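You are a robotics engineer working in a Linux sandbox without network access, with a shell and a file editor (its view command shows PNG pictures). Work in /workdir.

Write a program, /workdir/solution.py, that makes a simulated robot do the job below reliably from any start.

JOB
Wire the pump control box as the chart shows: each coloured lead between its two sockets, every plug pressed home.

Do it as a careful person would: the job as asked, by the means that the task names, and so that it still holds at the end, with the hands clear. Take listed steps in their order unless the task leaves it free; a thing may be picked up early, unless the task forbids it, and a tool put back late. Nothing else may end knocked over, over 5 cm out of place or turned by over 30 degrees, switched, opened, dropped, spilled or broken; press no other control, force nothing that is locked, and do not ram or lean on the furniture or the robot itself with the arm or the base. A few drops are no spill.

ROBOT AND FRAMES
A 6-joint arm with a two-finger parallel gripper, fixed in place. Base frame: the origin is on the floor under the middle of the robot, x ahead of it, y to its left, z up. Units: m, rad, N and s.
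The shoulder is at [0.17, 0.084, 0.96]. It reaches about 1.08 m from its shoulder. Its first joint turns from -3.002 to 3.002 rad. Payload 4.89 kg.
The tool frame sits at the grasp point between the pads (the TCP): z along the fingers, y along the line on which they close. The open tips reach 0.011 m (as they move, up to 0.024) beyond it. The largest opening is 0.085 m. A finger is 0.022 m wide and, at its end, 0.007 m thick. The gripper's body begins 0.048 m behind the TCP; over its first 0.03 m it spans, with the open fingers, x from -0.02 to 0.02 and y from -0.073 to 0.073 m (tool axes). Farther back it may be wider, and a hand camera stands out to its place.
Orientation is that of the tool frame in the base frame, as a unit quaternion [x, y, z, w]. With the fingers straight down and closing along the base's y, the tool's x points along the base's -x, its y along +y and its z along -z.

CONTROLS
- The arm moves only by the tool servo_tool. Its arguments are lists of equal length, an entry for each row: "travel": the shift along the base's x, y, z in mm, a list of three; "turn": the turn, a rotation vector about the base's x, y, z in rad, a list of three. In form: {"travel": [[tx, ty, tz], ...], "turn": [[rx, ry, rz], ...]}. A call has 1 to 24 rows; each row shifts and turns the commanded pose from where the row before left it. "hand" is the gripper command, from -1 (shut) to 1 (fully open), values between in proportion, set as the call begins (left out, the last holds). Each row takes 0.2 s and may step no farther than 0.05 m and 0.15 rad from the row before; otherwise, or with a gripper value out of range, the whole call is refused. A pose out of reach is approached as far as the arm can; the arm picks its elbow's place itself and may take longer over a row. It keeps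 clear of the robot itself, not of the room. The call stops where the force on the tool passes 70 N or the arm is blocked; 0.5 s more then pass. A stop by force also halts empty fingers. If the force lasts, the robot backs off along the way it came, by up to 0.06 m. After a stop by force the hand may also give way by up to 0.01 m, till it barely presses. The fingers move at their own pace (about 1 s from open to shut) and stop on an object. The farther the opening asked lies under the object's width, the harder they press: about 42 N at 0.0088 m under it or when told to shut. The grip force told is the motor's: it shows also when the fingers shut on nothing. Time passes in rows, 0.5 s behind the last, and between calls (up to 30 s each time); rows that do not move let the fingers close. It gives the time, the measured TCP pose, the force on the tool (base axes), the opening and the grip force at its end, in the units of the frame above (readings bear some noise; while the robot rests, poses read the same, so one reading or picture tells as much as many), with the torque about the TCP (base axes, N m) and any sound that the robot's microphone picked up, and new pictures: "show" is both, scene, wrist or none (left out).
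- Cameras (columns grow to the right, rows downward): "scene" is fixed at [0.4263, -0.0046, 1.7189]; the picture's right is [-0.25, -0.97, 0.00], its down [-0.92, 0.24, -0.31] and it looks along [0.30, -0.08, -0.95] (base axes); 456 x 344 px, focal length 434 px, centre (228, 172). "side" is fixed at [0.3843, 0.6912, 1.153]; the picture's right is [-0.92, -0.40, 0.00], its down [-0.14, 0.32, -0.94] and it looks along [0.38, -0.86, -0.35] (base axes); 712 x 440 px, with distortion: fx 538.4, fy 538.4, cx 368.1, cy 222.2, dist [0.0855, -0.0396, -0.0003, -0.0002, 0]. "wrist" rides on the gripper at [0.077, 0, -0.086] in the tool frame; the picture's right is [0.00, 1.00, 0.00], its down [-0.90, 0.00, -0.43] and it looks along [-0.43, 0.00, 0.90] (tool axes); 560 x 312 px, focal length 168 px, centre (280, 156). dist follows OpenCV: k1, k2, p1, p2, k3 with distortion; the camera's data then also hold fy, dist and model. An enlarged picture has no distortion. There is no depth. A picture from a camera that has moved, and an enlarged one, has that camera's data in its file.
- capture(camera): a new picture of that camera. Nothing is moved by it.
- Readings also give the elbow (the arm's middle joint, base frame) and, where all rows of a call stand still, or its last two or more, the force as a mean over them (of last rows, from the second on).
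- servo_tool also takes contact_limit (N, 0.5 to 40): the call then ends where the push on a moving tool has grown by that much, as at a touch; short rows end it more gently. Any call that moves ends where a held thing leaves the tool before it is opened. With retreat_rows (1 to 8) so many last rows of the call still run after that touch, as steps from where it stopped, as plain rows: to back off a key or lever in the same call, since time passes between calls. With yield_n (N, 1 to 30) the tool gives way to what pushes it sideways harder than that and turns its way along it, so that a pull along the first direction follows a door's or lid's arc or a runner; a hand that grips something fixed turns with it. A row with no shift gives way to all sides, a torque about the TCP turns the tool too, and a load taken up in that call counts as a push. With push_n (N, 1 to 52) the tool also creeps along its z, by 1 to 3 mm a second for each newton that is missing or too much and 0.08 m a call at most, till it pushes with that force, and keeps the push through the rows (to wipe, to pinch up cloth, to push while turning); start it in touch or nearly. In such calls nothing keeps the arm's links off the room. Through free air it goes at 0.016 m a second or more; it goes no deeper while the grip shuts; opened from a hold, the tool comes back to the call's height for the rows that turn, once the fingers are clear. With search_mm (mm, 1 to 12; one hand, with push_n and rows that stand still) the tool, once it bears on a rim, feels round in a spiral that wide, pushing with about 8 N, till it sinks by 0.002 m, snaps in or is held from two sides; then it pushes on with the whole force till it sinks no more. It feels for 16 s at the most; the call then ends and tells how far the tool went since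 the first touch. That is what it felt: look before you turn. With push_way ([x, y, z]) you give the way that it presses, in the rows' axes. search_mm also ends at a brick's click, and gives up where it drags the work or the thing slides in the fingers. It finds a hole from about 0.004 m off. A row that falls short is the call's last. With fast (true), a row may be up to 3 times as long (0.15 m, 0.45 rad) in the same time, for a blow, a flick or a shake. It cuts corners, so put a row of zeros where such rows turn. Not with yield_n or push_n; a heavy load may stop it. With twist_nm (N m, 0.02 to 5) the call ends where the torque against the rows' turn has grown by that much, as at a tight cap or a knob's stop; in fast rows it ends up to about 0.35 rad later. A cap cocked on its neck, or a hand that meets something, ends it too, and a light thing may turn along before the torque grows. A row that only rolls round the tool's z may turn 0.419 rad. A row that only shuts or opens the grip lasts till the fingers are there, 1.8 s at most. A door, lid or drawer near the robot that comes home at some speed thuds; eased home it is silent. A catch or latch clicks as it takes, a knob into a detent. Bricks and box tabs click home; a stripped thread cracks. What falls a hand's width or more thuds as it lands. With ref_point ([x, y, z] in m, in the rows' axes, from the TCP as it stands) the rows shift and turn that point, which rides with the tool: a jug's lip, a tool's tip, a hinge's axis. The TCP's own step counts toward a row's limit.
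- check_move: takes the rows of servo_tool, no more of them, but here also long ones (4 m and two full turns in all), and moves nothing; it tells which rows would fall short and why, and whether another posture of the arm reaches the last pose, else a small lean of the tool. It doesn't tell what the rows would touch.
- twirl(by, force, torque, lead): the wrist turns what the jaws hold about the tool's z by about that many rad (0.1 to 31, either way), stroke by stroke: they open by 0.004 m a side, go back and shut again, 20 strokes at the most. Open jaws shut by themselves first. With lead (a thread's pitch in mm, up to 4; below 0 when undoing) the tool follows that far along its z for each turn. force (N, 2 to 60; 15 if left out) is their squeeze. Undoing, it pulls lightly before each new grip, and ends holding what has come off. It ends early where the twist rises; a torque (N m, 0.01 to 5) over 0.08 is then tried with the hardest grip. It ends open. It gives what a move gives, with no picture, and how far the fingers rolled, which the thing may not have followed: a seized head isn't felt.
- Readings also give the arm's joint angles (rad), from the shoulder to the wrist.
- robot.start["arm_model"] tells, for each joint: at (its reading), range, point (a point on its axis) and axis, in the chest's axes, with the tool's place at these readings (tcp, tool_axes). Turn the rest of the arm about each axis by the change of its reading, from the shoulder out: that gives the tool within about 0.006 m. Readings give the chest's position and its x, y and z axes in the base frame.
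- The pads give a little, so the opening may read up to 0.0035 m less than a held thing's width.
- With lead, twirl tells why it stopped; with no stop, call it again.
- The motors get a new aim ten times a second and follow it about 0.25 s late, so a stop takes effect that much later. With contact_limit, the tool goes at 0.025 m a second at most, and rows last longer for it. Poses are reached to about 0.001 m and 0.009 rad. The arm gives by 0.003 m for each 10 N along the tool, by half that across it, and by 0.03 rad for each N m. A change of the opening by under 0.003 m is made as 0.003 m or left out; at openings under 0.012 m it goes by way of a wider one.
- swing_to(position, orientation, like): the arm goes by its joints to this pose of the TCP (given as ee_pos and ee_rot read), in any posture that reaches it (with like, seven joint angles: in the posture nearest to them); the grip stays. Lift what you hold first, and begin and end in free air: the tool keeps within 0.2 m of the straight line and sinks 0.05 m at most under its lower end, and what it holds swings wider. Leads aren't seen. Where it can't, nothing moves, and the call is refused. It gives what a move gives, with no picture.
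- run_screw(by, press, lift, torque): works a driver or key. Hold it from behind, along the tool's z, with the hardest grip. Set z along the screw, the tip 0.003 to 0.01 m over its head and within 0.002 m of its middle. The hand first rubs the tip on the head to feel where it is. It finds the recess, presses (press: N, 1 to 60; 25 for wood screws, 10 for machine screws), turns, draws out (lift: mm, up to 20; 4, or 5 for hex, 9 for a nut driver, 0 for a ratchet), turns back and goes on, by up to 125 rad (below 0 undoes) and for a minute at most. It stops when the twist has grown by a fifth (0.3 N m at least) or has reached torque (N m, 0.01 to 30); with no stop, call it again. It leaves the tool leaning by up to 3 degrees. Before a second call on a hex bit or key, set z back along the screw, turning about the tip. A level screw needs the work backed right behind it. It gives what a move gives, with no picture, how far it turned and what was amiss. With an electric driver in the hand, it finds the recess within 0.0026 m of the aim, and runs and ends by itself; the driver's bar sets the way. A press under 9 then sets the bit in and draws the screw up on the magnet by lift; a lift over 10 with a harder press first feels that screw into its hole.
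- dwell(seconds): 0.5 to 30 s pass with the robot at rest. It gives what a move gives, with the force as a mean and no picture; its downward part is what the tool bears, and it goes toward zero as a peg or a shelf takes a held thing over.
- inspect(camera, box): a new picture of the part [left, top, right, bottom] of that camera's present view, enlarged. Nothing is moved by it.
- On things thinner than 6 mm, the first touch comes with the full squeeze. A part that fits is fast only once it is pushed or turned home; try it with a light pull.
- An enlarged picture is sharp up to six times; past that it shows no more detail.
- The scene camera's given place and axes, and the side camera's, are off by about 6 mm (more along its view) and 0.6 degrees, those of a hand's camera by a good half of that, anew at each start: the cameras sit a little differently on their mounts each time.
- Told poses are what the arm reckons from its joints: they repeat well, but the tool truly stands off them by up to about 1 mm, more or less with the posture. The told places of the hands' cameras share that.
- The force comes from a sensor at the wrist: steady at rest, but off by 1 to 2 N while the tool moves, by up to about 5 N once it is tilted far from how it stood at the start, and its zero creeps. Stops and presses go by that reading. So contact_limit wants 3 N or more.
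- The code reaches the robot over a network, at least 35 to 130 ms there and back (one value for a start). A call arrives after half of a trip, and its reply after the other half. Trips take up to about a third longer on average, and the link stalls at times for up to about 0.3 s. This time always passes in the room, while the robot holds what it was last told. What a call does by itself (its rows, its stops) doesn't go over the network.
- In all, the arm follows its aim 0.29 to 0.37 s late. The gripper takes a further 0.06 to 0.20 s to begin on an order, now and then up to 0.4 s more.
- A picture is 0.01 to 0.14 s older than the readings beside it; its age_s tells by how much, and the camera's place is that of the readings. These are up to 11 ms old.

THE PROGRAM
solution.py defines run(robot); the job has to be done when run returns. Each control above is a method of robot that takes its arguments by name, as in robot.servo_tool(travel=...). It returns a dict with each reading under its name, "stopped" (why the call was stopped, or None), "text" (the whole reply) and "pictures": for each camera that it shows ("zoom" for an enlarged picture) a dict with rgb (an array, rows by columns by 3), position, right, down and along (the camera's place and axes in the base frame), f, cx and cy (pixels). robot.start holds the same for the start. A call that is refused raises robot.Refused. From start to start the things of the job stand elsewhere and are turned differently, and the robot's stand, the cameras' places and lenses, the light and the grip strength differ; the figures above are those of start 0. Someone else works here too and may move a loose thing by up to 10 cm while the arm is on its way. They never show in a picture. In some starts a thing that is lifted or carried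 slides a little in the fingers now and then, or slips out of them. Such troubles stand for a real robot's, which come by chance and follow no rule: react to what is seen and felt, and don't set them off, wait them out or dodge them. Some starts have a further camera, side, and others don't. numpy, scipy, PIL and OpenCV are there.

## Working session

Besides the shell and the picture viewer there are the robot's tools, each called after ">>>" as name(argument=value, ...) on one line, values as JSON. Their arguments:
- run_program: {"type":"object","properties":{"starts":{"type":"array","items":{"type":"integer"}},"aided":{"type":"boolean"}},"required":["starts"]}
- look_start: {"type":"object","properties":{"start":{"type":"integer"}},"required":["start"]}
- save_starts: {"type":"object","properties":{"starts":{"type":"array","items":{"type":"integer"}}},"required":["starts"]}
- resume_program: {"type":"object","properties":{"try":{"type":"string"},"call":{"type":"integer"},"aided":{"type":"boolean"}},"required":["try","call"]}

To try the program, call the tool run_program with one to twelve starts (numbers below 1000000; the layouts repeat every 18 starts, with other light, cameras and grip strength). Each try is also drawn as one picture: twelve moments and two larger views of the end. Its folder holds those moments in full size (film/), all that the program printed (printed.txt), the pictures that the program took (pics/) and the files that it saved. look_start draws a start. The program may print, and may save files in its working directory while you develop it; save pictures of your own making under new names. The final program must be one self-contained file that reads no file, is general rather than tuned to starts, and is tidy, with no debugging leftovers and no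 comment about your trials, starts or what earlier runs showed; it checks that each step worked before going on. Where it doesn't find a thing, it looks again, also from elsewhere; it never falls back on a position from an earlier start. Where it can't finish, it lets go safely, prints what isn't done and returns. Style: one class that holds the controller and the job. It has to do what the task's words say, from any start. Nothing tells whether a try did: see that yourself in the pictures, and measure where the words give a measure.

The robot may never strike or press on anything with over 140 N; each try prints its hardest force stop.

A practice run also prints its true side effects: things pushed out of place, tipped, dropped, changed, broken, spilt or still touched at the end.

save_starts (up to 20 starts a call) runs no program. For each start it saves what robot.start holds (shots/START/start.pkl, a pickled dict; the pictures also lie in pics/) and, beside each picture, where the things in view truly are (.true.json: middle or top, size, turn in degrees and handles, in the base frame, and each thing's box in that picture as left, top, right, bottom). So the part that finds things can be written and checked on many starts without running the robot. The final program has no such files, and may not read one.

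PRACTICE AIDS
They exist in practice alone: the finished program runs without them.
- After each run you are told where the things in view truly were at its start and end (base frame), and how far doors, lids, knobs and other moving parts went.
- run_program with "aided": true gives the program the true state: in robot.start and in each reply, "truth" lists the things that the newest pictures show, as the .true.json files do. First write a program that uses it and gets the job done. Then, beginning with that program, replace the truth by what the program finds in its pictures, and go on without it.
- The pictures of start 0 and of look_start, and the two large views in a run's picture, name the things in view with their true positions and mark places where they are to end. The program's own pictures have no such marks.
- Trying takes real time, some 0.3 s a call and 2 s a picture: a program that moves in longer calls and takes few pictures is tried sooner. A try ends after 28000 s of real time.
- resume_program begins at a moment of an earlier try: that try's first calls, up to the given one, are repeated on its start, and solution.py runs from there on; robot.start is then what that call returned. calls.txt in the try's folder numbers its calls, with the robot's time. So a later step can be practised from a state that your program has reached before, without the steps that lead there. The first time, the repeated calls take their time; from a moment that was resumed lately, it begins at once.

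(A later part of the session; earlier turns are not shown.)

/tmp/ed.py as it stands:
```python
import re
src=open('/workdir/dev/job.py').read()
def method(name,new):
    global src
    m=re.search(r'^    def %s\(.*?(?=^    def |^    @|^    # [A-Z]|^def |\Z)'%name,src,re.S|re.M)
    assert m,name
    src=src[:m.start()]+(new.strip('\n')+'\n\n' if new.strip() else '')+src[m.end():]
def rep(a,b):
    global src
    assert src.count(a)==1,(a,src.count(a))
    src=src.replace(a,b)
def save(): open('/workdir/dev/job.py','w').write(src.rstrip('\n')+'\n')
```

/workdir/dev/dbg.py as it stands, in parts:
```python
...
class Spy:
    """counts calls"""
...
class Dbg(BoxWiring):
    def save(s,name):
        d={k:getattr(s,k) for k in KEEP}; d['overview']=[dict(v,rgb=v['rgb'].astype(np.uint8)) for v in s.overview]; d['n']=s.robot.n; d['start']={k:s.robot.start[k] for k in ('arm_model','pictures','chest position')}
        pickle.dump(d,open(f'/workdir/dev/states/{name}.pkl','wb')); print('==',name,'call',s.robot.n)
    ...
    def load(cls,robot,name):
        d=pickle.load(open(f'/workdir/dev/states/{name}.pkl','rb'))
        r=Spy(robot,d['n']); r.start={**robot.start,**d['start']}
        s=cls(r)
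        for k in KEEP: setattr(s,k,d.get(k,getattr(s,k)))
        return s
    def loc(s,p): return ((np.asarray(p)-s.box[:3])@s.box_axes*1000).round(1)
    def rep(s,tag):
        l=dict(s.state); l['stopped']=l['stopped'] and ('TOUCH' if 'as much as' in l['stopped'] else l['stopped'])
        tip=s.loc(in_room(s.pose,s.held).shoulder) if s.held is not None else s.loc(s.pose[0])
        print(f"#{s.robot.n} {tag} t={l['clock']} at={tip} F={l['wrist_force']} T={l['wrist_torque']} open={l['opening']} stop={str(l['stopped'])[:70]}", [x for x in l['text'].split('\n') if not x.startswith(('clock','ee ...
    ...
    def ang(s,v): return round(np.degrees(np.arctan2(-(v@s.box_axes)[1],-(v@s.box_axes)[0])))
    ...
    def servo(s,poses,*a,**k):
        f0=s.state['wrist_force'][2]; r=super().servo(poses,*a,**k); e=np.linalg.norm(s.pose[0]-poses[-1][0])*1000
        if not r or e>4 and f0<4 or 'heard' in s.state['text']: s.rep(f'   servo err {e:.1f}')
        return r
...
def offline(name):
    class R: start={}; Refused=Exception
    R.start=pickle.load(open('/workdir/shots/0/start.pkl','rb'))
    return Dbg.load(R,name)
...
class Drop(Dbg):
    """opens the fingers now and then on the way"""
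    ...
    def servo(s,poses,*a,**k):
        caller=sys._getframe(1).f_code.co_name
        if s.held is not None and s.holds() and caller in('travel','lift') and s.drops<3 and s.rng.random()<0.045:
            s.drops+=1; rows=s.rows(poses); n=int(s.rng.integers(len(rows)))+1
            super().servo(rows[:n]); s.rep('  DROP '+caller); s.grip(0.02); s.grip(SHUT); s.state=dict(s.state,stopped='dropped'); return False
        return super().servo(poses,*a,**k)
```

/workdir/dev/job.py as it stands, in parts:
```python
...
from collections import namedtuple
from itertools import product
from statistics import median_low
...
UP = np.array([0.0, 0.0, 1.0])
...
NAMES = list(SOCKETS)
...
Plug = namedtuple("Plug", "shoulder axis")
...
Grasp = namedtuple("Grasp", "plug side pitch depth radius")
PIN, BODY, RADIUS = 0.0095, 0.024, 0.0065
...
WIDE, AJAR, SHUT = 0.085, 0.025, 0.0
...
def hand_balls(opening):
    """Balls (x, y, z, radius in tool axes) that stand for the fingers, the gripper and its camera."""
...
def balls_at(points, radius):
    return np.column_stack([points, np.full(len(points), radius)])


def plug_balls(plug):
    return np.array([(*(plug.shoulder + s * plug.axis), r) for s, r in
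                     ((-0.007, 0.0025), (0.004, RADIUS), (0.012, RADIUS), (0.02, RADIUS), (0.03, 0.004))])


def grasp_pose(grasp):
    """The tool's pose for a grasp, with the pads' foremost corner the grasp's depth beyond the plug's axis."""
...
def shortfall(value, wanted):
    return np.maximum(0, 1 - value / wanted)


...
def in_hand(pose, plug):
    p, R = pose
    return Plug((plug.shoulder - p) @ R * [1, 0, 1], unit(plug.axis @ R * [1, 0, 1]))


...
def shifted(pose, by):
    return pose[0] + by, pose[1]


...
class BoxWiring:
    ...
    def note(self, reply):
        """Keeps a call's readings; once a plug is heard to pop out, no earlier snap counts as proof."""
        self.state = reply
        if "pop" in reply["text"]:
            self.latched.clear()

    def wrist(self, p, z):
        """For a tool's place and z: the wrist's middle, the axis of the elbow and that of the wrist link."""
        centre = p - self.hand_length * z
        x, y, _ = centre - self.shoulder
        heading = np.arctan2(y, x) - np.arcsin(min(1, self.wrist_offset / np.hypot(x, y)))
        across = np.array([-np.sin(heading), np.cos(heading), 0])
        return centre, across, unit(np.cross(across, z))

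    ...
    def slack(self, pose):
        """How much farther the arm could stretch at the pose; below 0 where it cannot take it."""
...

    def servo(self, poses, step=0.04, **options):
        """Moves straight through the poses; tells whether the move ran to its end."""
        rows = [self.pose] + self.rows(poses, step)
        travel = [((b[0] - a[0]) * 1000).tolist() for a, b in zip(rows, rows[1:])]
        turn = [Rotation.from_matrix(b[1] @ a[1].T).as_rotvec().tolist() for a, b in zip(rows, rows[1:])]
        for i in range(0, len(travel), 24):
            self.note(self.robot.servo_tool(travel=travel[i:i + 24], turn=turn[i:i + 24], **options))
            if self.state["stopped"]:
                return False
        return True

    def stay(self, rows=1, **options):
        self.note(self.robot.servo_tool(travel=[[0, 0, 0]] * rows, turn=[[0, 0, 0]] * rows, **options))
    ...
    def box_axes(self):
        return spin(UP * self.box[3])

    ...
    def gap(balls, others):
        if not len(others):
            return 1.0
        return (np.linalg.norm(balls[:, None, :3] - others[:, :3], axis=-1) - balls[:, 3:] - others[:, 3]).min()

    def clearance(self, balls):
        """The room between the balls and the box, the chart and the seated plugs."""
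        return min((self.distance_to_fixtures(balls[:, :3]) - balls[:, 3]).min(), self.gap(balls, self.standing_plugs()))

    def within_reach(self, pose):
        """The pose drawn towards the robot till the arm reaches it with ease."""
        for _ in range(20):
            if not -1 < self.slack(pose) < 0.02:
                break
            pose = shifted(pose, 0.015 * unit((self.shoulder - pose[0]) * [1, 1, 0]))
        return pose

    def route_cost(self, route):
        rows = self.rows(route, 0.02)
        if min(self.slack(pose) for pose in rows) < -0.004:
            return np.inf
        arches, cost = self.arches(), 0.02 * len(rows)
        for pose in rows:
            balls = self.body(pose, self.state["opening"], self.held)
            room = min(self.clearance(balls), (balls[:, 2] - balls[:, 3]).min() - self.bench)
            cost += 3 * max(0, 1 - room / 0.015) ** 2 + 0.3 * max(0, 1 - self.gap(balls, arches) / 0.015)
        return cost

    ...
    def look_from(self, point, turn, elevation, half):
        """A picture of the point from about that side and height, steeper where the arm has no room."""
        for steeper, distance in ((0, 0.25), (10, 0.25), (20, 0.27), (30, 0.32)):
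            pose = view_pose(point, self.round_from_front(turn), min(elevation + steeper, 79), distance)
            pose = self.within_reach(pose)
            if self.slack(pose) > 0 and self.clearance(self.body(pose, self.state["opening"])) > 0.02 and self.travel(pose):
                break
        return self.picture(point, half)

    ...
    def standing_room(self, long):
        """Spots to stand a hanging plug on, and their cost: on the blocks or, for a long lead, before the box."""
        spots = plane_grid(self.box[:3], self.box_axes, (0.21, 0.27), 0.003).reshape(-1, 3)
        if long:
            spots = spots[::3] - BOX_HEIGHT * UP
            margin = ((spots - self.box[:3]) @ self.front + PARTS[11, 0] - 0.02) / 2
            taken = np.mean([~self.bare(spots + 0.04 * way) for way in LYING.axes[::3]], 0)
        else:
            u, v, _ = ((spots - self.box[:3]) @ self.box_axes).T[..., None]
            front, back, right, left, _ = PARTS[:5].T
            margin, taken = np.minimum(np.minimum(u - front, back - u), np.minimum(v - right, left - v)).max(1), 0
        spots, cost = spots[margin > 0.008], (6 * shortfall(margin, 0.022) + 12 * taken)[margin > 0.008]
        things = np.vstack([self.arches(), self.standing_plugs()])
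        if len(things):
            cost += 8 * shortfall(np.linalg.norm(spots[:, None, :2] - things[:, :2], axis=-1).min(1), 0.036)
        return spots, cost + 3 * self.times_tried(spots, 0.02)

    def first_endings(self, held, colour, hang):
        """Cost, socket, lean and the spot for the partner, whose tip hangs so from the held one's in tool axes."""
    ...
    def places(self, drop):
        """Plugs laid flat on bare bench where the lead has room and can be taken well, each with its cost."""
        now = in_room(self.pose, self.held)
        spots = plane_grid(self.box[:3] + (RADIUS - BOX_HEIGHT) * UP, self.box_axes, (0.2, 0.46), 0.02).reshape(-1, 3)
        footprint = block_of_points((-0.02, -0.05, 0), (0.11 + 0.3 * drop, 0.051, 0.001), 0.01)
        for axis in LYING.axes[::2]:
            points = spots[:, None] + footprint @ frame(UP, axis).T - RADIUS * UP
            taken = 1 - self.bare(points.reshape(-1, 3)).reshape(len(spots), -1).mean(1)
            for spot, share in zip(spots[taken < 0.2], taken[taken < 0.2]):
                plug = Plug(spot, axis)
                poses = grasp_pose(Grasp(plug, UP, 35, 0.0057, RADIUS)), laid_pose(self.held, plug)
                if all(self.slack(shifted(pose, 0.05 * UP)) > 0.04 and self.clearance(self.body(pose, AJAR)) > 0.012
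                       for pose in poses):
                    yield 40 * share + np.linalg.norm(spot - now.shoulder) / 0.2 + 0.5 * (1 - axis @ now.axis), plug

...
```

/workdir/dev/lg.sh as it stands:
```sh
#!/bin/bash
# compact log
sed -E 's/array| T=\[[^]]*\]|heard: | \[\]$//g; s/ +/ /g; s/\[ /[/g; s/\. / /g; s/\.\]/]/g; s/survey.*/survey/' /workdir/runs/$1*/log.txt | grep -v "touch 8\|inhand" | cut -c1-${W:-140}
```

View /workdir/dev/m1.png

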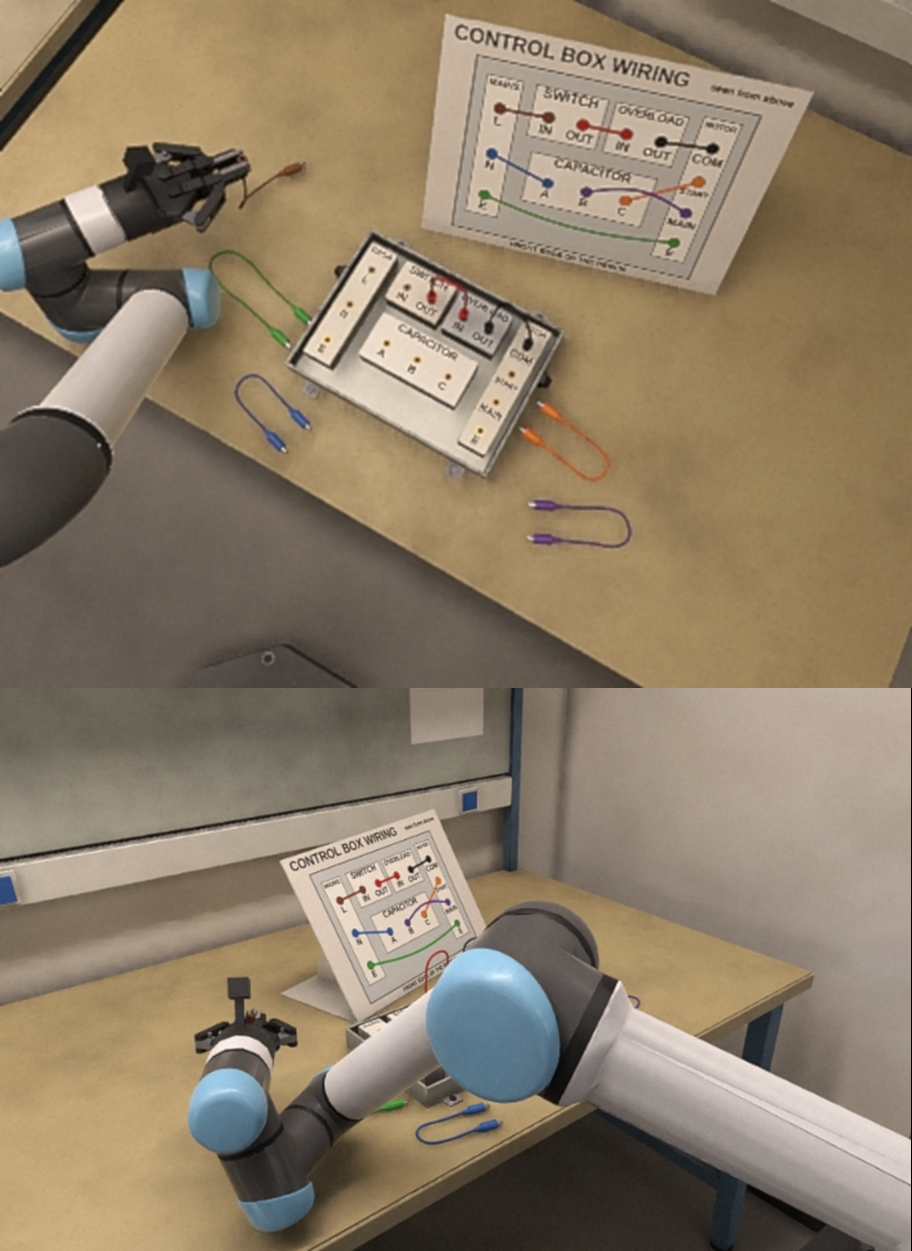

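```bash
cd /workdir; cat > /tmp/e2.py <<'E'
exec(open('/tmp/ed.py').read())
rep("from itertools import product","from itertools import product, takewhile")
method('servo','''    def servo(self, poses, step=0.04, **options):
        """Moves straight through the poses, but never with the wrist into something; tells whether it got there."""
        planned, least = self.rows(poses, step), min(0, self.wrist_room(self.pose)) - 0.003
        rows = [self.pose, *takewhile(lambda pose: self.wrist_room(pose) > least, planned)]
        travel = [((b[0] - a[0]) * 1000).tolist() for a, b in zip(rows, rows[1:])]
        turn = [Rotation.from_matrix(b[1] @ a[1].T).as_rotvec().tolist() for a, b in zip(rows, rows[1:])]
        for i in range(0, len(travel), 24):
            self.note(self.robot.servo_tool(travel=travel[i:i + 24], turn=turn[i:i + 24], **options))
            if self.state["stopped"]:
                return False
        return len(travel) == len(planned)
''')
method('body','''    def wrist_balls(self, pose):
        centre, across, link = self.wrist(pose[0], pose[1][:, 2])
        joint = centre + self.wrist_link * link
        return balls_at([centre, joint, joint + 0.025 * link, joint - (self.wrist_offset + 0.01) * across], 0.062)

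    def body(self, pose, opening, held=None):
        """Balls for the hand, the wrist and the held plug at a pose."""
        p, R = pose
        balls = hand_balls(opening) if held is None else np.vstack([hand_balls(2 * RADIUS), plug_balls(held)])
        return np.vstack([np.column_stack([p + balls[:, :3] @ R.T, balls[:, 3]]), self.wrist_balls(pose)])
''')
rep('''    def within_reach(self, pose):''','''    def headroom(self, balls):
        """The balls' clearance or their height over the bench, whichever is less."""
        return min(self.clearance(balls), (balls[:, 2] - balls[:, 3]).min() - self.bench)

    def wrist_room(self, pose):
        return 1.0 if self.box is None else self.headroom(self.wrist_balls(pose))

    def within_reach(self, pose):''')
rep('''            room = min(self.clearance(balls), (balls[:, 2] - balls[:, 3]).min() - self.bench)
            cost += 3 * max(0, 1 - room / 0.015) ** 2 + 0.3 * max(0, 1 - self.gap(balls, arches) / 0.015)
''','''            cost += 3 * shortfall(self.headroom(balls), 0.015) ** 2 + 0.3 * shortfall(self.gap(balls, arches), 0.015)
''')
rep('''                if all(self.slack(shifted(pose, 0.05 * UP)) > 0.04 and self.clearance(self.body(pose, AJAR)) > 0.012
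                       for pose in poses):''','''                if all(self.slack(shifted(pose, 0.05 * UP)) > 0.04 and self.wrist_room(pose) > 0.012
                       and self.clearance(self.body(pose, AJAR)) > 0.012 for pose in poses):''')
rep("and self.clearance(self.body(pose, self.state[\"opening\"])) > 0.02 and","and self.headroom(self.body(pose, self.state[\"opening\"])) > 0.02 and")
save()
E
python3 /tmp/e2.py; cat > /tmp/t.py <<'E'
import sys; sys.path.insert(0,'/workdir/dev')
from dbg import *
s=offline('032_start14_brown')
s.state=dict(ee_pos=[0.8267,0.3503,0.8699],ee_rot=[0.739,-0.205,0.624,0.151],opening=0.012)
print(s.wrist_room(s.pose))
import glob
rows=[]
for f in glob.glob('runs/0[23]*/v*.pkl'):
    v=pickle.load(open(f,'rb')); b=s.wrist_balls(v['pose']); rows.append(((b[:,2]-b[:,3]).min()-0.74,f,round(v['opening'],3)))
rows.sort(); print(len(rows)); print(*[(round(a*1000),b,c) for a,b,c in rows[:12]],sep='\n')
E
python3 /tmp/t.py; for k in 3 6 11; do echo "--- $k"; W=110 dev/lg.sh 032_start$k | grep -B22 -A6 " FREE " | grep -v "put down\|^ beside"; done
```

```text
-0.008247634441011065
6483
(39, 'runs/029_start23/v523.pkl', 0.013)
(40, 'runs/030_start15/v307.pkl', 0.013)
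(43, 'runs/032_start14/v481.pkl', 0.025)
(43, 'runs/032_start6/v542.pkl', 0.025)
(43, 'runs/027_start23/v802.pkl', 0.085)
(44, 'runs/027_start23/v649.pkl', 0.085)
(46, 'runs/027_start23/v162.pkl', 0.025)
(47, 'runs/031_start3/v2508.pkl', 0.025)
(47, 'runs/020_start5/v152.pkl', 0.025)
(47, 'runs/027_start23/v1098.pkl', 0.085)
(48, 'runs/027_start23/v577.pkl', 0.085)
(48, 'runs/025_start9/v402.pkl', 0.025)
--- 3
#454 look purple [-177 -69 -20] (70, 50) ['0.97 (-146 -81 -17|0.91 0.09 0.40)']
#459 take True [-146 -81 -17] 45 29 5.8 0.0129
 ASKEW 17 -2
 seat capacitor B 0 spot [-177 -69 -42]
#464 press 22 822.9 [-24.1 -0.5 6.9] 20.1
#465 press 30 825.3 [-23.2 -0.3 3.7] 28.2
#471 servo err 52.8 t=833.4 at=[-144.5 -81 -18.6] F=[-0.6, 0.5, -1.4] open=0.0119 stop=TOUCH
#473 servo err 37.1 t=836.0 at=[-121.1 -85 16 ] F=[-2.6, 0.0, 0.7] open=0.0248 stop=TOUCH
#479 look purple [-135 -80 -13] (70, 50) ['1.00 (-140 -87 -20|0.78 0.28 0.56)']
#484 take True [-140 -87 -20] 35 -26 5.5 0.0122
 seat capacitor B 0 spot [-177 -69 -42]
#489 press 22 864.1 [-26.4 -0.2 -0.4] 20.6 ['snap']
#498 rise True pur:0.6/0.4 pur:0.6/0.5
DONE purple True 874.8
== 032_start3_green call 498
#502 look green [-181 178 -36] (70, 50) ['1.06 (-195 166 -36|-0.00 1.00 0.00)', '1.06 (-153 166 -36|0.00 1.00 
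#507 take True [-195 166 -36] 35 0 6.0 0.0119
#513 partner (([45., 25., -219]), ([-0.09, 0.04, 0.99]))
 seat motor E 60 spot [-177 3 -42]
#521 press 22 928.5 [-67.6 -116.3 1 ] 22.7 ['snap']
#528 look green [-177 3 -20] (70, 50) ['1.06 (-141 68 -36|0.03 -1.00 0.00)']
#528 FREE green motor E
#532 look green [-68 -116 12] (22, 13) ['0.94 (-69 -116 0|0.03 0.00 1.00)']
#537 take True [-69 -116 0] 35 60 4.9 0.0119
#538 servo err 0.4 t=954.6 at=[-67.6 -116.3 70.6] F=[0.0, -0.7, -0.2] open=0.0119 stop=None ['pop']
#542 partner (([44., 18., -229]), ([-0.07, 0.1 , 0.99]))
 ASKEW 0 -4
 seat mains E -75 spot [-180 24 -42]
--- 6
#301 servo err 7.6 t=566.6 at=[-39.9 179.3 -17.2] F=[-1.3, -1.9, 5.6] open=0.012 stop=None
#302 servo err 36.3 t=567.4 at=[-40.5 179 -16 ] F=[-2.5, -2.4, 3.5] open=0.012 stop=TOUCH
#304 laid (-40 180 -36|-0.00 1.00 0.00) -1.0
#308 look blue [-40 192 -36] (70, 50) ['1.06 (39 199 -36|-0.54 0.84 0.00)', '1.00 (-24 176 -30|-0.41 0.88 -0.2
#313 take True [39 199 -36] 35 32 6.4 0.0129
#318 partner (([-18., 39., -30]), ([0.49, 0.04, 0.87]))
 seat capacitor A -15 spot [-9 117 0]
#325 press 22 619.9 [-27.5 45.5 0.6] 21.0 ['snap']
#333 look blue [-9 117 22] (22, 13) ['0.98 (-15 111 7|0.59 -0.56 0.58)']
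#338 take True [-15 111 7] 45 -11 6.1 0.0129
 seat mains N 0 spot [-9 117 0]
#343 press 22 649.6 [-3.4 115.6 9.6] 21.2
#349 press 22 658.4 [0.2 116.9 13.6] 21.6
#356 press 22 668.4 [-6.7 115.8 12.8] 22.6
#361 servo err 78.0 t=676.0 at=[-15 110.4 5.6] F=[0.9, 1.2, 0.2] open=0.0129 stop=TOUCH
#367 look blue [-8 104 14] (22, 13) ['0.97 (-23 94 7|0.67 -0.42 0.61)']
#372 take True [-23 94 7] 45 -16 5.6 0.0099
#379 look blue [-14 89 14] (22, 13) ['0.45 (-30 81 -4|0.99 0.10 0.09)']
#383 look blue [-14 89 14] (62, 45) ['0.87 (-29 81 -27|0.57 -0.04 0.82)']
#383 FREE blue capacitor A
#387 look blue [-27 46 12] (22, 13) ['1.00 (-28 46 1|0.02 -0.05 1.00)']
#392 take True [-28 46 1] 35 -72 5.4 0.0129
#393 servo err 0.8 t=732.0 at=[-27.8 45.8 71.1] F=[-1.0, -1.0, -1.5] open=0.0129 stop=None ['pop']
#401 partner None
 ASKEW -10 0
 seat mains N -90 spot [-15 30 0]
--- 11
#625 press 22 1125.7 [-26.1 -116.8 -0.1] 19.7 ['snap']
#632 look purple [-177 -69 -20] (70, 50) ['0.99 (-142 -66 -35|0.61 0.21 0.77)']
#637 take True [-142 -66 -35] 35 -7 5.7 0.0129
 ASKEW 20 2
 seat capacitor B 0 spot [-177 -69 -42]
#642 press 22 1155.8 [-23.1 0.4 3.6] 20.1
#643 press 30 1158.1 [-21.6 -0.2 -6.8] 22.6
#648 servo err 53.5 t=1164.6 at=[-136.8 -66.3 -23.5] F=[0.1, 0.1, -0.1] open=0.0121 stop=TOUCH
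#654 look purple [-135 -63 -26] (70, 50) ['0.98 (-137 -65 -31|0.63 0.30 0.71)']
#659 take True [-137 -65 -31] 35 -13 6.4 0.0129
 seat capacitor B 0 spot [-177 -69 -42]
#664 press 22 1192.8 [-26.1 -0.8 -1.1] 20.2 ['snap']
#672 rise True pur:-0.1/0.0 pur:-0.2/0.5
DONE purple True 1202.6
== 032_start11_green call 672
#676 look green [-173 115 -36] (70, 50) ['1.04 (-204 108 -36|0.19 0.98 0.00)', '1.01 (-162 100 -36|0.19 0.98 0
#681 take True [-204 108 -36] 35 -11 5.9 0.0121
#687 partner (([44., 20., -212]), ([-0.12, 0.05, 0.99]))
 seat motor E 60 spot [-177 3 -42]
#695 press 22 1256.1 [-68.1 -116.9 1.2] 21.9 ['snap']
#702 look green [-177 3 -20] (70, 50) ['1.04 (-130 98 -36|0.09 -1.00 0.00)']
#702 FREE green motor E
#704 travel failed [-172.1 -166.8 125.4] 0.6136025307316079
#706 look green [-68 -116 12] (22, 13) ['0.99 (-68 -116 -0|-0.02 0.01 1.00)']
#711 take True [-68 -116 -0] 35 86 5.6 0.0129
#712 servo err 0.8 t=1282.9 at=[-67.5 -115.9 70.5] F=[-0.8, -2.4, -1.0] open=0.0129 stop=None ['pop']
#719 partner (([46., -6., -219]), ([-0.06, 0.09, 0.99]))
 ASKEW -17 0
```

```bash
cd /workdir; cat > /tmp/land.py <<'E'
import glob,re,sys
col=sys.argv[1]
for f in sorted(glob.glob('runs/0[23]*/log.txt')):
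    run=f.split('/')[1]
    if int(run[:3])<int(sys.argv[2]) or run.startswith('031'): continue
    L=[re.sub(r'\s+',' ',l) for l in open(f).read().split('\n') if 'touch' not in l and 'beside' not in l]
    for i,l in enumerate(L):
        if ' partner' in l:
            rest=L[i+1:i+12]
            seat=next((x for x in rest if x.startswith(' seat')),None); look=[j for j,x in enumerate(rest) if ' look ' in x]
            if seat and look and col in rest[look[0]] and any('snap' in x for x in rest[:look[0]]):
                j=look[0]
                print(run,re.sub(r'.*?\[(.*?)\].*',r'\1',l).replace('.',''),'|',seat[6:].replace('.','').replace('spot',''),'->',rest[j].split(') [',1)[1][1:42],rest[j+1].split()[1:3], rest[j+1].split(']')[-1][:9])
E
python3 /tmp/land.py green 24; python3 /tmp/land.py purple 27
```

```text
024_start11  45, 20, -213 | motor E 75  [-183 -45 -42] -> 1.06 (-183 20 -36|0.26 -0.97 0.00)'] ['servo', 'err'] 
024_start13  31, -6, -186 | motor E 90  [-195 -60 -42] -> 0.99 (-189 -64 -36|0.93 0.09 0.35)'] ['take', 'True']  45 -40 5
024_start14  30, 37, -219 | mains E -90  [-183 54 -42] -> 1.00 (-174 61 -36|0.87 -0.08 0.50)'] ['take', 'True']  35 31 5.
024_start8  47, 20, -217 | mains E -90  [-186 57 -42] -> 1.00 (-187 42 -38|0.86 0.19 0.47)'] ['take', 'True']  35 50 5.
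025_start12  33, 43, -220 | mains E -90  [-192 63 -42] -> 1.00 (-180 81 -35|0.89 -0.12 0.43)'] ['take', 'True']  35 46 5.
025_start12  29, 33, -218 | motor E 90  [-195 -69 -42] -> 1.00 (-196 -72 -36|0.80 0.52 0.30)'] ['take', 'True']  35 2 5.9
025_start15  18, 39, -214 | mains E -90  [-192 63 -42] -> 1.00 (-179 74 -38|0.88 -0.03 0.47)'] ['take', 'True']  35 36 6.
025_start16  26, 39, -215 | mains E -90  [-183 54 -42] -> 1.00 (-177 63 -36|0.88 -0.05 0.47)'] ['take', 'True']  35 35 5.
025_start17  31, 35, -209 | mains E -90  [-183 54 -42] -> 1.00 (-174 63 -36|0.85 -0.10 0.51)'] ['take', 'True']  35 42 5.
025_start7  45, 41, -234 | mains E -75  [-174 27 -42] -> 1.00 (-167 17 -36|0.75 0.33 0.57)'] ['take', 'True']  35 41 5.
025_start9  50, 19, -222 | mains E -75  [-174 27 -42] -> 1.00 (-173 15 -36|0.80 0.35 0.48)'] ['take', 'True']  35 44 5.
027_start18  50, 18, -220 | mains E -90  [-195 66 -42] -> 1.00 (-199 57 -36|0.90 0.09 0.43)'] ['take', 'True']  35 59 5.
027_start19  23, 40, -214 | mains E -90  [-183 54 -42] -> 1.00 (-177 63 -36|0.87 -0.01 0.50)'] ['take', 'True']  35 35 4.
027_start20  46, 31, -226 | motor E 75  [-174 -27 -42] -> 1.06 (-169 31 -36|0.07 -1.00 0.00)'] ['servo', 'err'] 
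027_start21  26, 38, -211 | mains E -90  [-192 63 -42] -> 1.00 (-183 69 -36|0.90 -0.04 0.44)'] ['take', 'True']  35 37 5.
027_start23  45, 23, -219 | mains E -75  [-174 36 -42] -> 1.00 (-176 41 -35|0.85 -0.04 0.52)'] ['take', 'True']  35 45 5.
027_start24  44, 29, -220 | mains E -75  [-177 30 -42] -> 1.00 (-172 13 -36|0.77 0.38 0.50)'] ['take', 'True']  35 46 5.
030_start12  48, 31, -223 | mains E -90  [-192 63 -42] -> 0.98 (-193 49 -37|0.88 0.16 0.45)'] ['take', 'True']  35 49 6.
030_start15  20, 38, -211 | mains E -90  [-192 63 -42] -> 1.00 (-180 66 -37|0.89 -0.01 0.46)'] ['take', 'True']  35 38 5.
030_start20  47, 32, -227 | mains E -75  [-174 27 -42] -> 1.00 (-173 21 -34|0.77 0.34 0.54)'] ['take', 'True']  35 58 6.
030_start23  42, 23, -214 | mains E -90  [-189 60 -42] -> 0.98 (-196 42 -37|0.88 0.21 0.44)'] ['take', 'True']  35 53 5.
030_start7  46, 41, -235 | mains E -75  [-174 27 -42] -> 1.00 (-170 27 -36|0.79 0.26 0.56)'] ['take', 'True']  35 51 6.
030_start9  45, 19, -213 | motor E 60  [-177 3 -42] -> 0.97 (-121 89 -36|-0.00 -1.00 0.00)'] ['FREE', 'green'] #363 FREE
030_start9  45, 10, -225 | mains E -75  [-180 24 -42] -> 1.00 (-167 17 -35|0.76 0.35 0.55)'] ['take', 'True']  35 43 5.
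032_start11  44, 20, -212 | motor E 60  [-177 3 -42] -> 1.04 (-130 98 -36|0.09 -1.00 0.00)'] ['FREE', 'green'] #702 FREE
032_start11  -2, 47, -225 | motor E 75  [-180 -21 -42] -> 1.06 (-182 -3 -36|0.25 -0.97 0.00)'] ['take', 'True']  45 14 6.
032_start14  6, 42, -220 | motor E 75  [-180 -21 -42] -> 1.06 (-176 -1 -36|0.12 -0.99 0.00)'] ['take', 'True']  45 7 5.6
032_start3  45, 25, -219 | motor E 60  [-177 3 -42] -> 1.06 (-141 68 -36|0.03 -1.00 0.00)'] ['FREE', 'green'] #528 FREE
032_start3  44, 18, -229 | mains E -75  [-180 24 -42] -> 1.00 (-168 17 -36|0.75 0.35 0.56)'] ['take', 'True']  35 42 5.
032_start6  47, 32, -224 | mains E -90  [-192 63 -42] -> 0.99 (-191 55 -37|0.88 0.14 0.45)'] ['take', 'True']  35 48 6.
027_start18  54, 4, -112 | motor MAIN 90  [-177 -69 -42] -> 1.00 (-140 -70 -34|0.61 0.24 0.76)'] ['take', 'True']  35 -16 6
027_start19  11, -39, -70 | motor MAIN 90  [-177 -69 -42] -> 0.99 (-145 -83 -19|0.86 0.18 0.47)'] ['take', 'True']  45 -26 5
027_start20  55, -13, -122 | motor MAIN 90  [-177 -69 -42] -> 0.99 (-149 -71 -34|0.67 0.27 0.69)'] ['take', 'True']  35 -18 5
027_start21  55, -13, -121 | motor MAIN 90  [-177 -69 -42] -> 0.99 (-145 -62 -34|0.66 0.14 0.73)'] ['take', 'True']  35 -14 4
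027_start23  12, -40, -72 | motor MAIN 90  [-177 -69 -42] -> 0.98 (-146 -83 -18|0.89 0.20 0.40)'] ['take', 'True']  45 -43 6
027_start24  49, 9, -104 | motor MAIN 90  [-177 -69 -42] -> 1.00 (-140 -71 -32|0.61 0.25 0.75)'] ['take', 'True']  35 -16 6
030_start12  54, -17, -123 | motor MAIN 90  [-177 -69 -42] -> 0.99 (-149 -62 -34|0.71 0.15 0.69)'] ['take', 'True']  35 -16 6
030_start15  10, -40, -71 | motor MAIN 90  [-177 -69 -42] -> 0.98 (-145 -83 -19|0.90 0.16 0.42)'] ['take', 'True']  60 -44 5
030_start20  53, -13, -120 | motor MAIN 90  [-177 -69 -42] -> 1.00 (-150 -64 -34|0.69 0.14 0.71)'] ['take', 'True']  35 -16 5
030_start23  37, 25, -90 | motor MAIN 90  [-177 -69 -42] -> 1.00 (-138 -71 -34|0.57 0.25 0.78)'] ['take', 'True']  35 -13 5
030_start7  52, -25, -124 | motor MAIN 90  [-177 -69 -42] -> 0.99 (-150 -61 -34|0.72 0.14 0.68)'] ['take', 'True']  35 -17 5
030_start9  58, -6, -122 | motor MAIN 90  [-177 -69 -42] -> 1.00 (-147 -66 -35|0.67 0.22 0.71)'] ['take', 'True']  35 -9 5.
032_start11  50, 9, -105 | motor MAIN 90  [-177 -69 -42] -> 0.99 (-142 -66 -35|0.61 0.21 0.77)'] ['take', 'True']  35 -7 5.
032_start14  46, 19, -106 | motor MAIN 90  [-177 -69 -42] -> 1.00 (-143 -69 -34|0.63 0.25 0.74)'] ['take', 'True']  35 -16 5
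032_start3  9, -41, -72 | motor MAIN 90  [-177 -69 -42] -> 0.97 (-146 -81 -17|0.91 0.09 0.40)'] ['take', 'True']  45 29 5.
032_start6  4, -54, -60 | motor MAIN 90  [-171 -48 -42] -> 0.97 (-137 -65 -27|0.62 -0.42 0.66)'] ['take', 'True']  35 18 5.
```

```bash
cd /workdir; cat > /tmp/e3.py <<'E'
exec(open('/tmp/ed.py').read())
rep('''                if long:
                    strain = (apart - 0.11 - 0.15 * drop) / 0.03
''','''                if long:
                    cost += 4 * max(0, lean @ self.front - 0.3)
                    strain = (apart - 0.11 - 0.15 * drop) / 0.03
''')
save()
E
python3 /tmp/e3.py; cat > /tmp/t.py <<'E'
import sys; sys.path.insert(0,'/workdir/dev')
from dbg import *
import glob
for f in sorted(glob.glob('dev/states/03[02]*_green.pkl')+glob.glob('dev/states/027*_green.pkl')):
    s=offline(os.path.basename(f)[:-4]); s.tried=[]
    g=Grasp(Plug(np.zeros(3),np.array([1.,0,0])),UP,35,0.0057,RADIUS); held=in_hand(grasp_pose(g),g.plug)
    e=sorted(s.first_endings(held,'green',np.zeros(3)),key=lambda x:x[0])[:3]
    print(f[11:-10],s.box[:2].round(2),[(round(c,2),NAMES[k],s.ang(l),s.loc(p)[:2].round().tolist()) for c,k,l,p in e])
E
python3 /tmp/t.py | sed 's/np.float64//g'; cat > solution.py <<'E'
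import sys; sys.path.insert(0,'/workdir/dev')
from dbg import *
def run(robot):
    Drop(Spy(robot)).run()
E
```

```text
027_start18 [ 0.72 -0.07] [((2.49), 'mains E', -90, [-195.0, 66.0]), ((2.52), 'motor E', 90, [-195.0, -60.0]), ((2.75), 'motor E', 75, [-177.0, 3.0])]
027_start19 [0.72 0.08] [((2.41), 'mains E', -90, [-183.0, 54.0]), ((2.57), 'motor E', 90, [-192.0, -63.0]), ((2.59), 'mains E', -75, [-183.0, 54.0])]
027_start20 [0.77 0.13] [((2.31), 'motor E', 75, [-174.0, -27.0]), ((2.33), 'mains E', -75, [-174.0, 36.0]), ((2.41), 'motor E', 90, [-174.0, -27.0])]
027_start21 [ 0.67 -0.02] [((2.47), 'mains E', -90, [-192.0, 63.0]), ((2.62), 'motor E', 90, [-195.0, -69.0]), ((2.69), 'mains E', -75, [-177.0, 57.0])]
027_start23 [0.77 0.08] [((2.33), 'mains E', -75, [-174.0, 36.0]), ((2.43), 'mains E', -90, [-174.0, 36.0]), ((2.44), 'motor E', 75, [-174.0, -36.0])]
027_start24 [0.72 0.03] [((2.06), 'mains E', -75, [-177.0, 30.0]), ((2.16), 'mains E', -90, [-177.0, 30.0]), ((2.17), 'motor E', 75, [-177.0, -33.0])]
030_start12 [0.67 0.03] [((2.47), 'mains E', -90, [-192.0, 63.0]), ((2.62), 'motor E', 90, [-195.0, -69.0]), ((2.69), 'mains E', -75, [-177.0, 57.0])]
030_start15 [ 0.67 -0.07] [((2.47), 'mains E', -90, [-192.0, 63.0]), ((2.57), 'motor E', 90, [-192.0, -63.0]), ((2.69), 'mains E', -75, [-177.0, 57.0])]
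030_start20 [0.77 0.13] [((2.24), 'mains E', -75, [-174.0, 27.0]), ((2.31), 'motor E', 75, [-174.0, -27.0]), ((2.34), 'mains E', -90, [-174.0, 27.0])]
030_start23 [0.77 0.08] [((2.45), 'mains E', -90, [-189.0, 60.0]), ((2.51), 'mains E', -75, [-171.0, 33.0]), ((2.57), 'motor E', 90, [-192.0, -63.0])]
030_start7 [0.82 0.08] [((2.24), 'mains E', -75, [-174.0, 27.0]), ((2.34), 'mains E', -90, [-174.0, 27.0]), ((2.44), 'motor E', 75, [-174.0, -36.0])]
030_start9 [0.67 0.03] [((1.98), 'motor E', 75, [-177.0, -6.0]), ((1.98), 'mains E', -75, [-177.0, 12.0]), ((2.08), 'motor E', 90, [-177.0, -6.0])]
032_start11 [0.67 0.08] [((1.98), 'motor E', 75, [-177.0, -6.0]), ((1.98), 'mains E', -75, [-177.0, 12.0]), ((2.08), 'motor E', 90, [-177.0, -6.0])]
032_start14 [0.77 0.03] [((1.98), 'motor E', 75, [-177.0, -6.0]), ((1.98), 'mains E', -75, [-177.0, 12.0]), ((2.08), 'motor E', 90, [-177.0, -6.0])]
032_start3 [ 0.67 -0.02] [((1.98), 'motor E', 75, [-177.0, -6.0]), ((1.98), 'mains E', -75, [-177.0, 12.0]), ((2.08), 'motor E', 90, [-177.0, -6.0])]
032_start6 [0.72 0.03] [((2.47), 'mains E', -90, [-192.0, 63.0]), ((2.51), 'mains E', -75, [-171.0, 33.0]), ((2.52), 'motor E', 90, [-195.0, -60.0])]
```

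```bash
cd /workdir; cat > /tmp/e3.py <<'E'
exec(open('/tmp/ed.py').read())
rep('''                    cost += 4 * max(0, lean @ self.front - 0.3)
                    strain = (apart - 0.11 - 0.15 * drop) / 0.03
''','''                    sideways = np.maximum(0, abs(offsets @ self.box_axes[:, 1]) - 0.065)
                    strain = np.hypot(apart - 0.11 - 0.15 * drop, 2 * sideways) / 0.03
''')
save()
E
python3 /tmp/e3.py; python3 /tmp/t.py | sed 's/np.float64//g'; sed -i "s/green/purple/g; s/f\[11:-10\]/f[11:-11]/" /tmp/t.py; python3 /tmp/t.py | sed 's/np.float64//g' | cut -c1-120 | head -5
```

```text
027_start18 [ 0.72 -0.07] [((2.49), 'mains E', -90, [-195.0, 66.0]), ((2.52), 'motor E', 90, [-195.0, -60.0]), ((2.76), 'motor E', 75, [-180.0, -57.0])]
027_start19 [0.72 0.08] [((2.41), 'mains E', -90, [-183.0, 54.0]), ((2.57), 'motor E', 90, [-192.0, -63.0]), ((2.59), 'mains E', -75, [-183.0, 54.0])]
027_start20 [0.77 0.13] [((2.43), 'mains E', -90, [-186.0, 57.0]), ((2.46), 'motor E', 90, [-186.0, -51.0]), ((2.55), 'motor E', 75, [-186.0, -51.0])]
027_start21 [ 0.67 -0.02] [((2.47), 'mains E', -90, [-192.0, 63.0]), ((2.62), 'motor E', 90, [-195.0, -69.0]), ((2.69), 'mains E', -75, [-177.0, 57.0])]
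027_start23 [0.77 0.08] [((2.47), 'mains E', -90, [-192.0, 63.0]), ((2.55), 'mains E', -75, [-174.0, 45.0]), ((2.57), 'mains E', -105, [-192.0, 63.0])]
027_start24 [0.72 0.03] [((2.39), 'mains E', -90, [-180.0, 51.0]), ((2.4), 'mains E', -75, [-177.0, 48.0]), ((2.48), 'motor E', 90, [-198.0, -57.0])]
030_start12 [0.67 0.03] [((2.47), 'mains E', -90, [-192.0, 63.0]), ((2.62), 'motor E', 90, [-195.0, -69.0]), ((2.69), 'mains E', -75, [-177.0, 57.0])]
030_start15 [ 0.67 -0.07] [((2.47), 'mains E', -90, [-192.0, 63.0]), ((2.57), 'motor E', 90, [-192.0, -63.0]), ((2.69), 'mains E', -75, [-177.0, 57.0])]
030_start20 [0.77 0.13] [((2.41), 'mains E', -90, [-183.0, 54.0]), ((2.46), 'motor E', 75, [-180.0, -48.0]), ((2.46), 'motor E', 90, [-186.0, -51.0])]
030_start23 [0.77 0.08] [((2.45), 'mains E', -90, [-189.0, 60.0]), ((2.57), 'motor E', 90, [-192.0, -63.0]), ((2.69), 'mains E', -75, [-177.0, 57.0])]
030_start7 [0.82 0.08] [((2.42), 'mains E', -90, [-195.0, 57.0]), ((2.55), 'mains E', -75, [-174.0, 45.0]), ((2.57), 'motor E', 90, [-192.0, -63.0])]
030_start9 [0.67 0.03] [((2.35), 'mains E', -90, [-186.0, 48.0]), ((2.39), 'mains E', -75, [-180.0, 42.0]), ((2.42), 'motor E', 75, [-183.0, -45.0])]
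032_start11 [0.67 0.08] [((2.35), 'mains E', -90, [-186.0, 48.0]), ((2.39), 'mains E', -75, [-180.0, 42.0]), ((2.42), 'motor E', 75, [-183.0, -45.0])]
032_start14 [0.77 0.03] [((2.35), 'mains E', -90, [-186.0, 48.0]), ((2.39), 'mains E', -75, [-180.0, 42.0]), ((2.42), 'motor E', 75, [-183.0, -45.0])]
032_start3 [ 0.67 -0.02] [((2.35), 'mains E', -90, [-186.0, 48.0]), ((2.39), 'mains E', -75, [-180.0, 42.0]), ((2.42), 'motor E', 75, [-183.0, -45.0])]
032_start6 [0.72 0.03] [((2.47), 'mains E', -90, [-192.0, 63.0]), ((2.52), 'motor E', 90, [-195.0, -60.0]), ((2.76), 'motor E', 75, [-180.0, -57.0])]
027_start18 [ 0.72 -0.07] [((2.61), 'motor MAIN', 90, [-177.0, -69.0]), ((3.2), 'motor MAIN', 75, [-177.0, -60.0]), ((3.
027_start19 [0.72 0.08] [((2.61), 'motor MAIN', 90, [-177.0, -69.0]), ((3.2), 'motor MAIN', 75, [-177.0, -60.0]), ((3.89
027_start20 [0.77 0.13] [((2.8), 'motor MAIN', 90, [-177.0, -51.0]), ((3.16), 'motor MAIN', 75, [-177.0, -51.0]), ((3.85
027_start21 [ 0.67 -0.02] [((2.61), 'motor MAIN', 90, [-177.0, -69.0]), ((3.2), 'motor MAIN', 75, [-177.0, -60.0]), ((3.
027_start23 [0.77 0.08] [((2.61), 'motor MAIN', 90, [-177.0, -69.0]), ((2.99), 'capacitor B', -90, [-174.0, -45.0]), ((3
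```

>>> run_program(starts=[1,8,10,13])

```text
start 1: the program ran to its end; ended at 774 s after 422 calls; force stops 0; side effects: none; picture: runs/034_start1/film.png
truly, at the start (base frame, m): brown lead middle [0.83, 0.42, 0.743]; brown plug middle [0.834, 0.356, 0.746], turned -15.0 degrees; brown plug middle [0.794, 0.367, 0.746], turned -15.0 degrees; red lead middle [0.794, 0.313, 0.743]; red plug middle [0.812, 0.252, 0.746], turned -3.0 degrees; red plug middle [0.77, 0.254, 0.746], turned -3.0 degrees; blue lead middle [0.655, 0.42, 0.743]; blue plug middle [0.69, 0.364, 0.746], turned 13.0 degrees; blue plug middle [0.649, 0.354, 0.746], turned 14.0 degrees; green lead middle [0.558, 0.349, 0.742]; green plug middle [0.619, 0.276, 0.746], turned 27.0 degrees; green plug middle [0.581, 0.257, 0.746], turned 27.0 degrees; black lead middle [0.842, -0.21, 0.743]; black plug middle [0.865, -0.151, 0.746], turned -1.0 degrees; black plug middle [0.823, -0.15, 0.746], turned -2.0 degrees; orange lead middle [0.707, -0.207, 0.743]
truly, at the end (base frame, m): brown lead middle [0.777, 0.169, 0.854]; brown plug middle [0.773, 0.142, 0.794], turned -153.0 degrees; brown plug middle [0.771, 0.196, 0.794], turned -157.0 degrees; red lead middle [0.778, 0.08, 0.854]; red plug middle [0.773, 0.056, 0.794], turned -157.0 degrees; red plug middle [0.773, 0.104, 0.794], turned -158.0 degrees; blue lead middle [0.71, 0.159, 0.855]; blue plug middle [0.693, 0.126, 0.794], turned -173.0 degrees; blue plug middle [0.715, 0.196, 0.794], turned 173.0 degrees; green lead middle [0.673, 0.077, 0.832]; green plug middle [0.652, -0.036, 0.794], turned -66.0 degrees; green plug middle [0.659, 0.196, 0.794], turned 113.0 degrees; black lead middle [0.779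, -0.009, 0.854]; black plug middle [0.773, 0.018, 0.794], turned 26.0 degrees; black plug middle [0.778, -0.036, 0.794], turned 38.0 degrees; orange lead middle [0.724, 0.008, 0.855]
looks 17 surveys 1 presses 14 laid 2 take-fails 0 no-partner 0 freed 0 again 0 pops 0 servo 2 travel 1
#421 CHECK True  All leads are wired as the chart shows.

start 8: the program ran to its end; ended at 702 s after 395 calls; force stops 0; side effects: none; picture: runs/034_start8/film.png
truly, at the start (base frame, m): brown lead middle [0.757, 0.37, 0.743]; brown plug middle [0.793, 0.318, 0.746], turned 15.0 degrees; brown plug middle [0.752, 0.307, 0.746], turned 15.0 degrees; red lead middle [0.702, 0.372, 0.743]; red plug middle [0.704, 0.308, 0.746], turned -18.0 degrees; red plug middle [0.664, 0.321, 0.746], turned -18.0 degrees; blue lead middle [0.506, 0.248, 0.745]; blue plug middle [0.52, 0.185, 0.746], turned -3.0 degrees; blue plug middle [0.478, 0.187, 0.746], turned -3.0 degrees; green lead middle [0.521, 0.343, 0.742]; green plug middle [0.52, 0.247, 0.746], turned -13.0 degrees; green plug middle [0.479, 0.257, 0.746], turned -13.0 degrees; black lead middle [0.765, -0.152, 0.743]; black plug middle [0.755, -0.089, 0.746], turned 29.0 degrees; black plug middle [0.718, -0.109, 0.746], turned 29.0 degrees; orange lead middle [0.643, -0.206, 0.743]
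truly, at the end (base frame, m): brown lead middle [0.728, 0.168, 0.854]; brown plug middle [0.723, 0.142, 0.794], turned -160.0 degrees; brown plug middle [0.721, 0.196, 0.794], turned -172.0 degrees; red lead middle [0.728, 0.081, 0.854]; red plug middle [0.723, 0.056, 0.794], turned -133.0 degrees; red plug middle [0.723, 0.104, 0.794], turned -158.0 degrees; blue lead middle [0.658, 0.158, 0.855]; blue plug middle [0.643, 0.126, 0.794], turned -161.0 degrees; blue plug middle [0.666, 0.196, 0.794], turned -172.0 degrees; green lead middle [0.623, 0.077, 0.846]; green plug middle [0.609, 0.196, 0.794], turned 113.0 degrees; green plug middle [0.602, -0.036, 0.794], turned 161.0 degrees; black lead middle [0.731, -0.009, 0.854]; black plug middle [0.723, 0.018, 0.794], turned 25.0 degrees; black plug middle [0.728, -0.036, 0.794], turned 37.0 degrees; orange lead middle [0.675, 0.008, 0.855]
looks 15 surveys 1 presses 14 laid 1 take-fails 0 no-partner 0 freed 0 again 0 pops 0 servo 0 travel 0
#394 CHECK True  All leads are wired as the chart shows.

start 10: the program ran to its end; ended at 725 s after 387 calls; force stops 0; side effects: none; picture: runs/034_start10/film.png
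truly, at the start (base frame, m): brown lead middle [0.811, 0.315, 0.743]; brown plug middle [0.791, 0.255, 0.746], turned -38.0 degrees; brown plug middle [0.758, 0.281, 0.746], turned -38.0 degrees; red lead middle [0.667, 0.397, 0.743]; red plug middle [0.708, 0.349, 0.746], turned 21.0 degrees; red plug middle [0.669, 0.333, 0.746], turned 21.0 degrees; blue lead middle [0.616, 0.41, 0.743]; blue plug middle [0.624, 0.345, 0.746], turned -11.0 degrees; blue plug middle [0.583, 0.353, 0.746], turned -11.0 degrees; green lead middle [0.43, 0.271, 0.742]; green plug middle [0.505, 0.212, 0.746], turned 39.0 degrees; green plug middle [0.473, 0.186, 0.746], turned 39.0 degrees; black lead middle [0.803, -0.201, 0.743]; black plug middle [0.81, -0.138, 0.746], turned 13.0 degrees; black plug middle [0.769, -0.147, 0.746], turned 13.0 degrees; orange lead middle [0.655, -0.196, 0.743]
truly, at the end (base frame, m): brown lead middle [0.728, 0.168, 0.854]; brown plug middle [0.724, 0.142, 0.794], turned -157.0 degrees; brown plug middle [0.721, 0.196, 0.794], turned -156.0 degrees; red lead middle [0.728, 0.08, 0.854]; red plug middle [0.723, 0.056, 0.794], turned -143.0 degrees; red plug middle [0.723, 0.104, 0.794], turned -158.0 degrees; blue lead middle [0.659, 0.159, 0.855]; blue plug middle [0.643, 0.126, 0.794], turned 177.0 degrees; blue plug middle [0.665, 0.196, 0.794], turned 172.0 degrees; green lead middle [0.624, 0.078, 0.847]; green plug middle [0.609, 0.196, 0.794], turned 113.0 degrees; green plug middle [0.602, -0.036, 0.794], turned 142.0 degrees; black lead middle [0.731, -0.009, 0.854]; black plug middle [0.723, 0.018, 0.794], turned 37.0 degrees; black plug middle [0.728, -0.036, 0.794], turned 37.0 degrees; orange lead middle [0.671, 0.005, 0.856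]
looks 16 surveys 1 presses 14 laid 2 take-fails 0 no-partner 0 freed 0 again 0 pops 0 servo 2 travel 0
#386 CHECK True  All leads are wired as the chart shows.

start 13: the program ran to its end; ended at 1205 s after 636 calls; force stops 0; side effects: none; picture: runs/034_start13/film.png
truly, at the start (base frame, m): brown lead middle [0.915, 0.28, 0.743]; brown plug middle [0.949, 0.226, 0.746], turned 12.0 degrees; brown plug middle [0.908, 0.217, 0.746], turned 12.0 degrees; red lead middle [0.776, 0.289, 0.743]; red plug middle [0.824, 0.248, 0.746], turned 30.0 degrees; red plug middle [0.788, 0.226, 0.746], turned 30.0 degrees; blue lead middle [0.723, 0.295, 0.745]; blue plug middle [0.726, 0.226, 0.747], turned -19.0 degrees; blue plug middle [0.687, 0.243, 0.746], turned -12.0 degrees; green lead middle [0.723, 0.25, 0.742]; green plug middle [0.743, 0.159, 0.746], turned 1.0 degrees; green plug middle [0.702, 0.156, 0.746], turned -2.0 degrees; black lead middle [0.924, -0.25, 0.743]; black plug middle [0.912, -0.187, 0.746], turned 30.0 degrees; black plug middle [0.876, -0.208, 0.746], turned 30.0 degrees; orange lead middle [0.754, -0.338, 0.743]
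truly, at the end (base frame, m): brown lead middle [0.829, 0.068, 0.854]; brown plug middle [0.824, 0.042, 0.794], turned -157.0 degrees; brown plug middle [0.821, 0.096, 0.794], turned -165.0 degrees; red lead middle [0.829, -0.02, 0.854]; red plug middle [0.823, -0.044, 0.794], turned -143.0 degrees; red plug middle [0.824, 0.004, 0.794], turned -158.0 degrees; blue lead middle [0.75, 0.074, 0.843]; blue plug middle [0.743, 0.025, 0.794], turned -87.0 degrees; blue plug middle [0.766, 0.096, 0.794], turned 114.0 degrees; green lead middle [0.723, -0.025, 0.842]; green plug middle [0.702, -0.136, 0.794], turned -91.0 degrees; green plug middle [0.709, 0.096, 0.794], turned 113.0 degrees; black lead middle [0.828, -0.109, 0.854]; black plug middle [0.823, -0.082, 0.794], turned 63.0 degrees; black plug middle [0.827, -0.136, 0.794], turned 36.0 degrees; orange lead middle [0.776, -0.094, 0.854]
looks 28 surveys 2 presses 18 laid 9 take-fails 0 no-partner 0 freed 1 again 0 pops 1 servo 14 travel 2
#635 CHECK True  All leads are wired as the chart shows.
```

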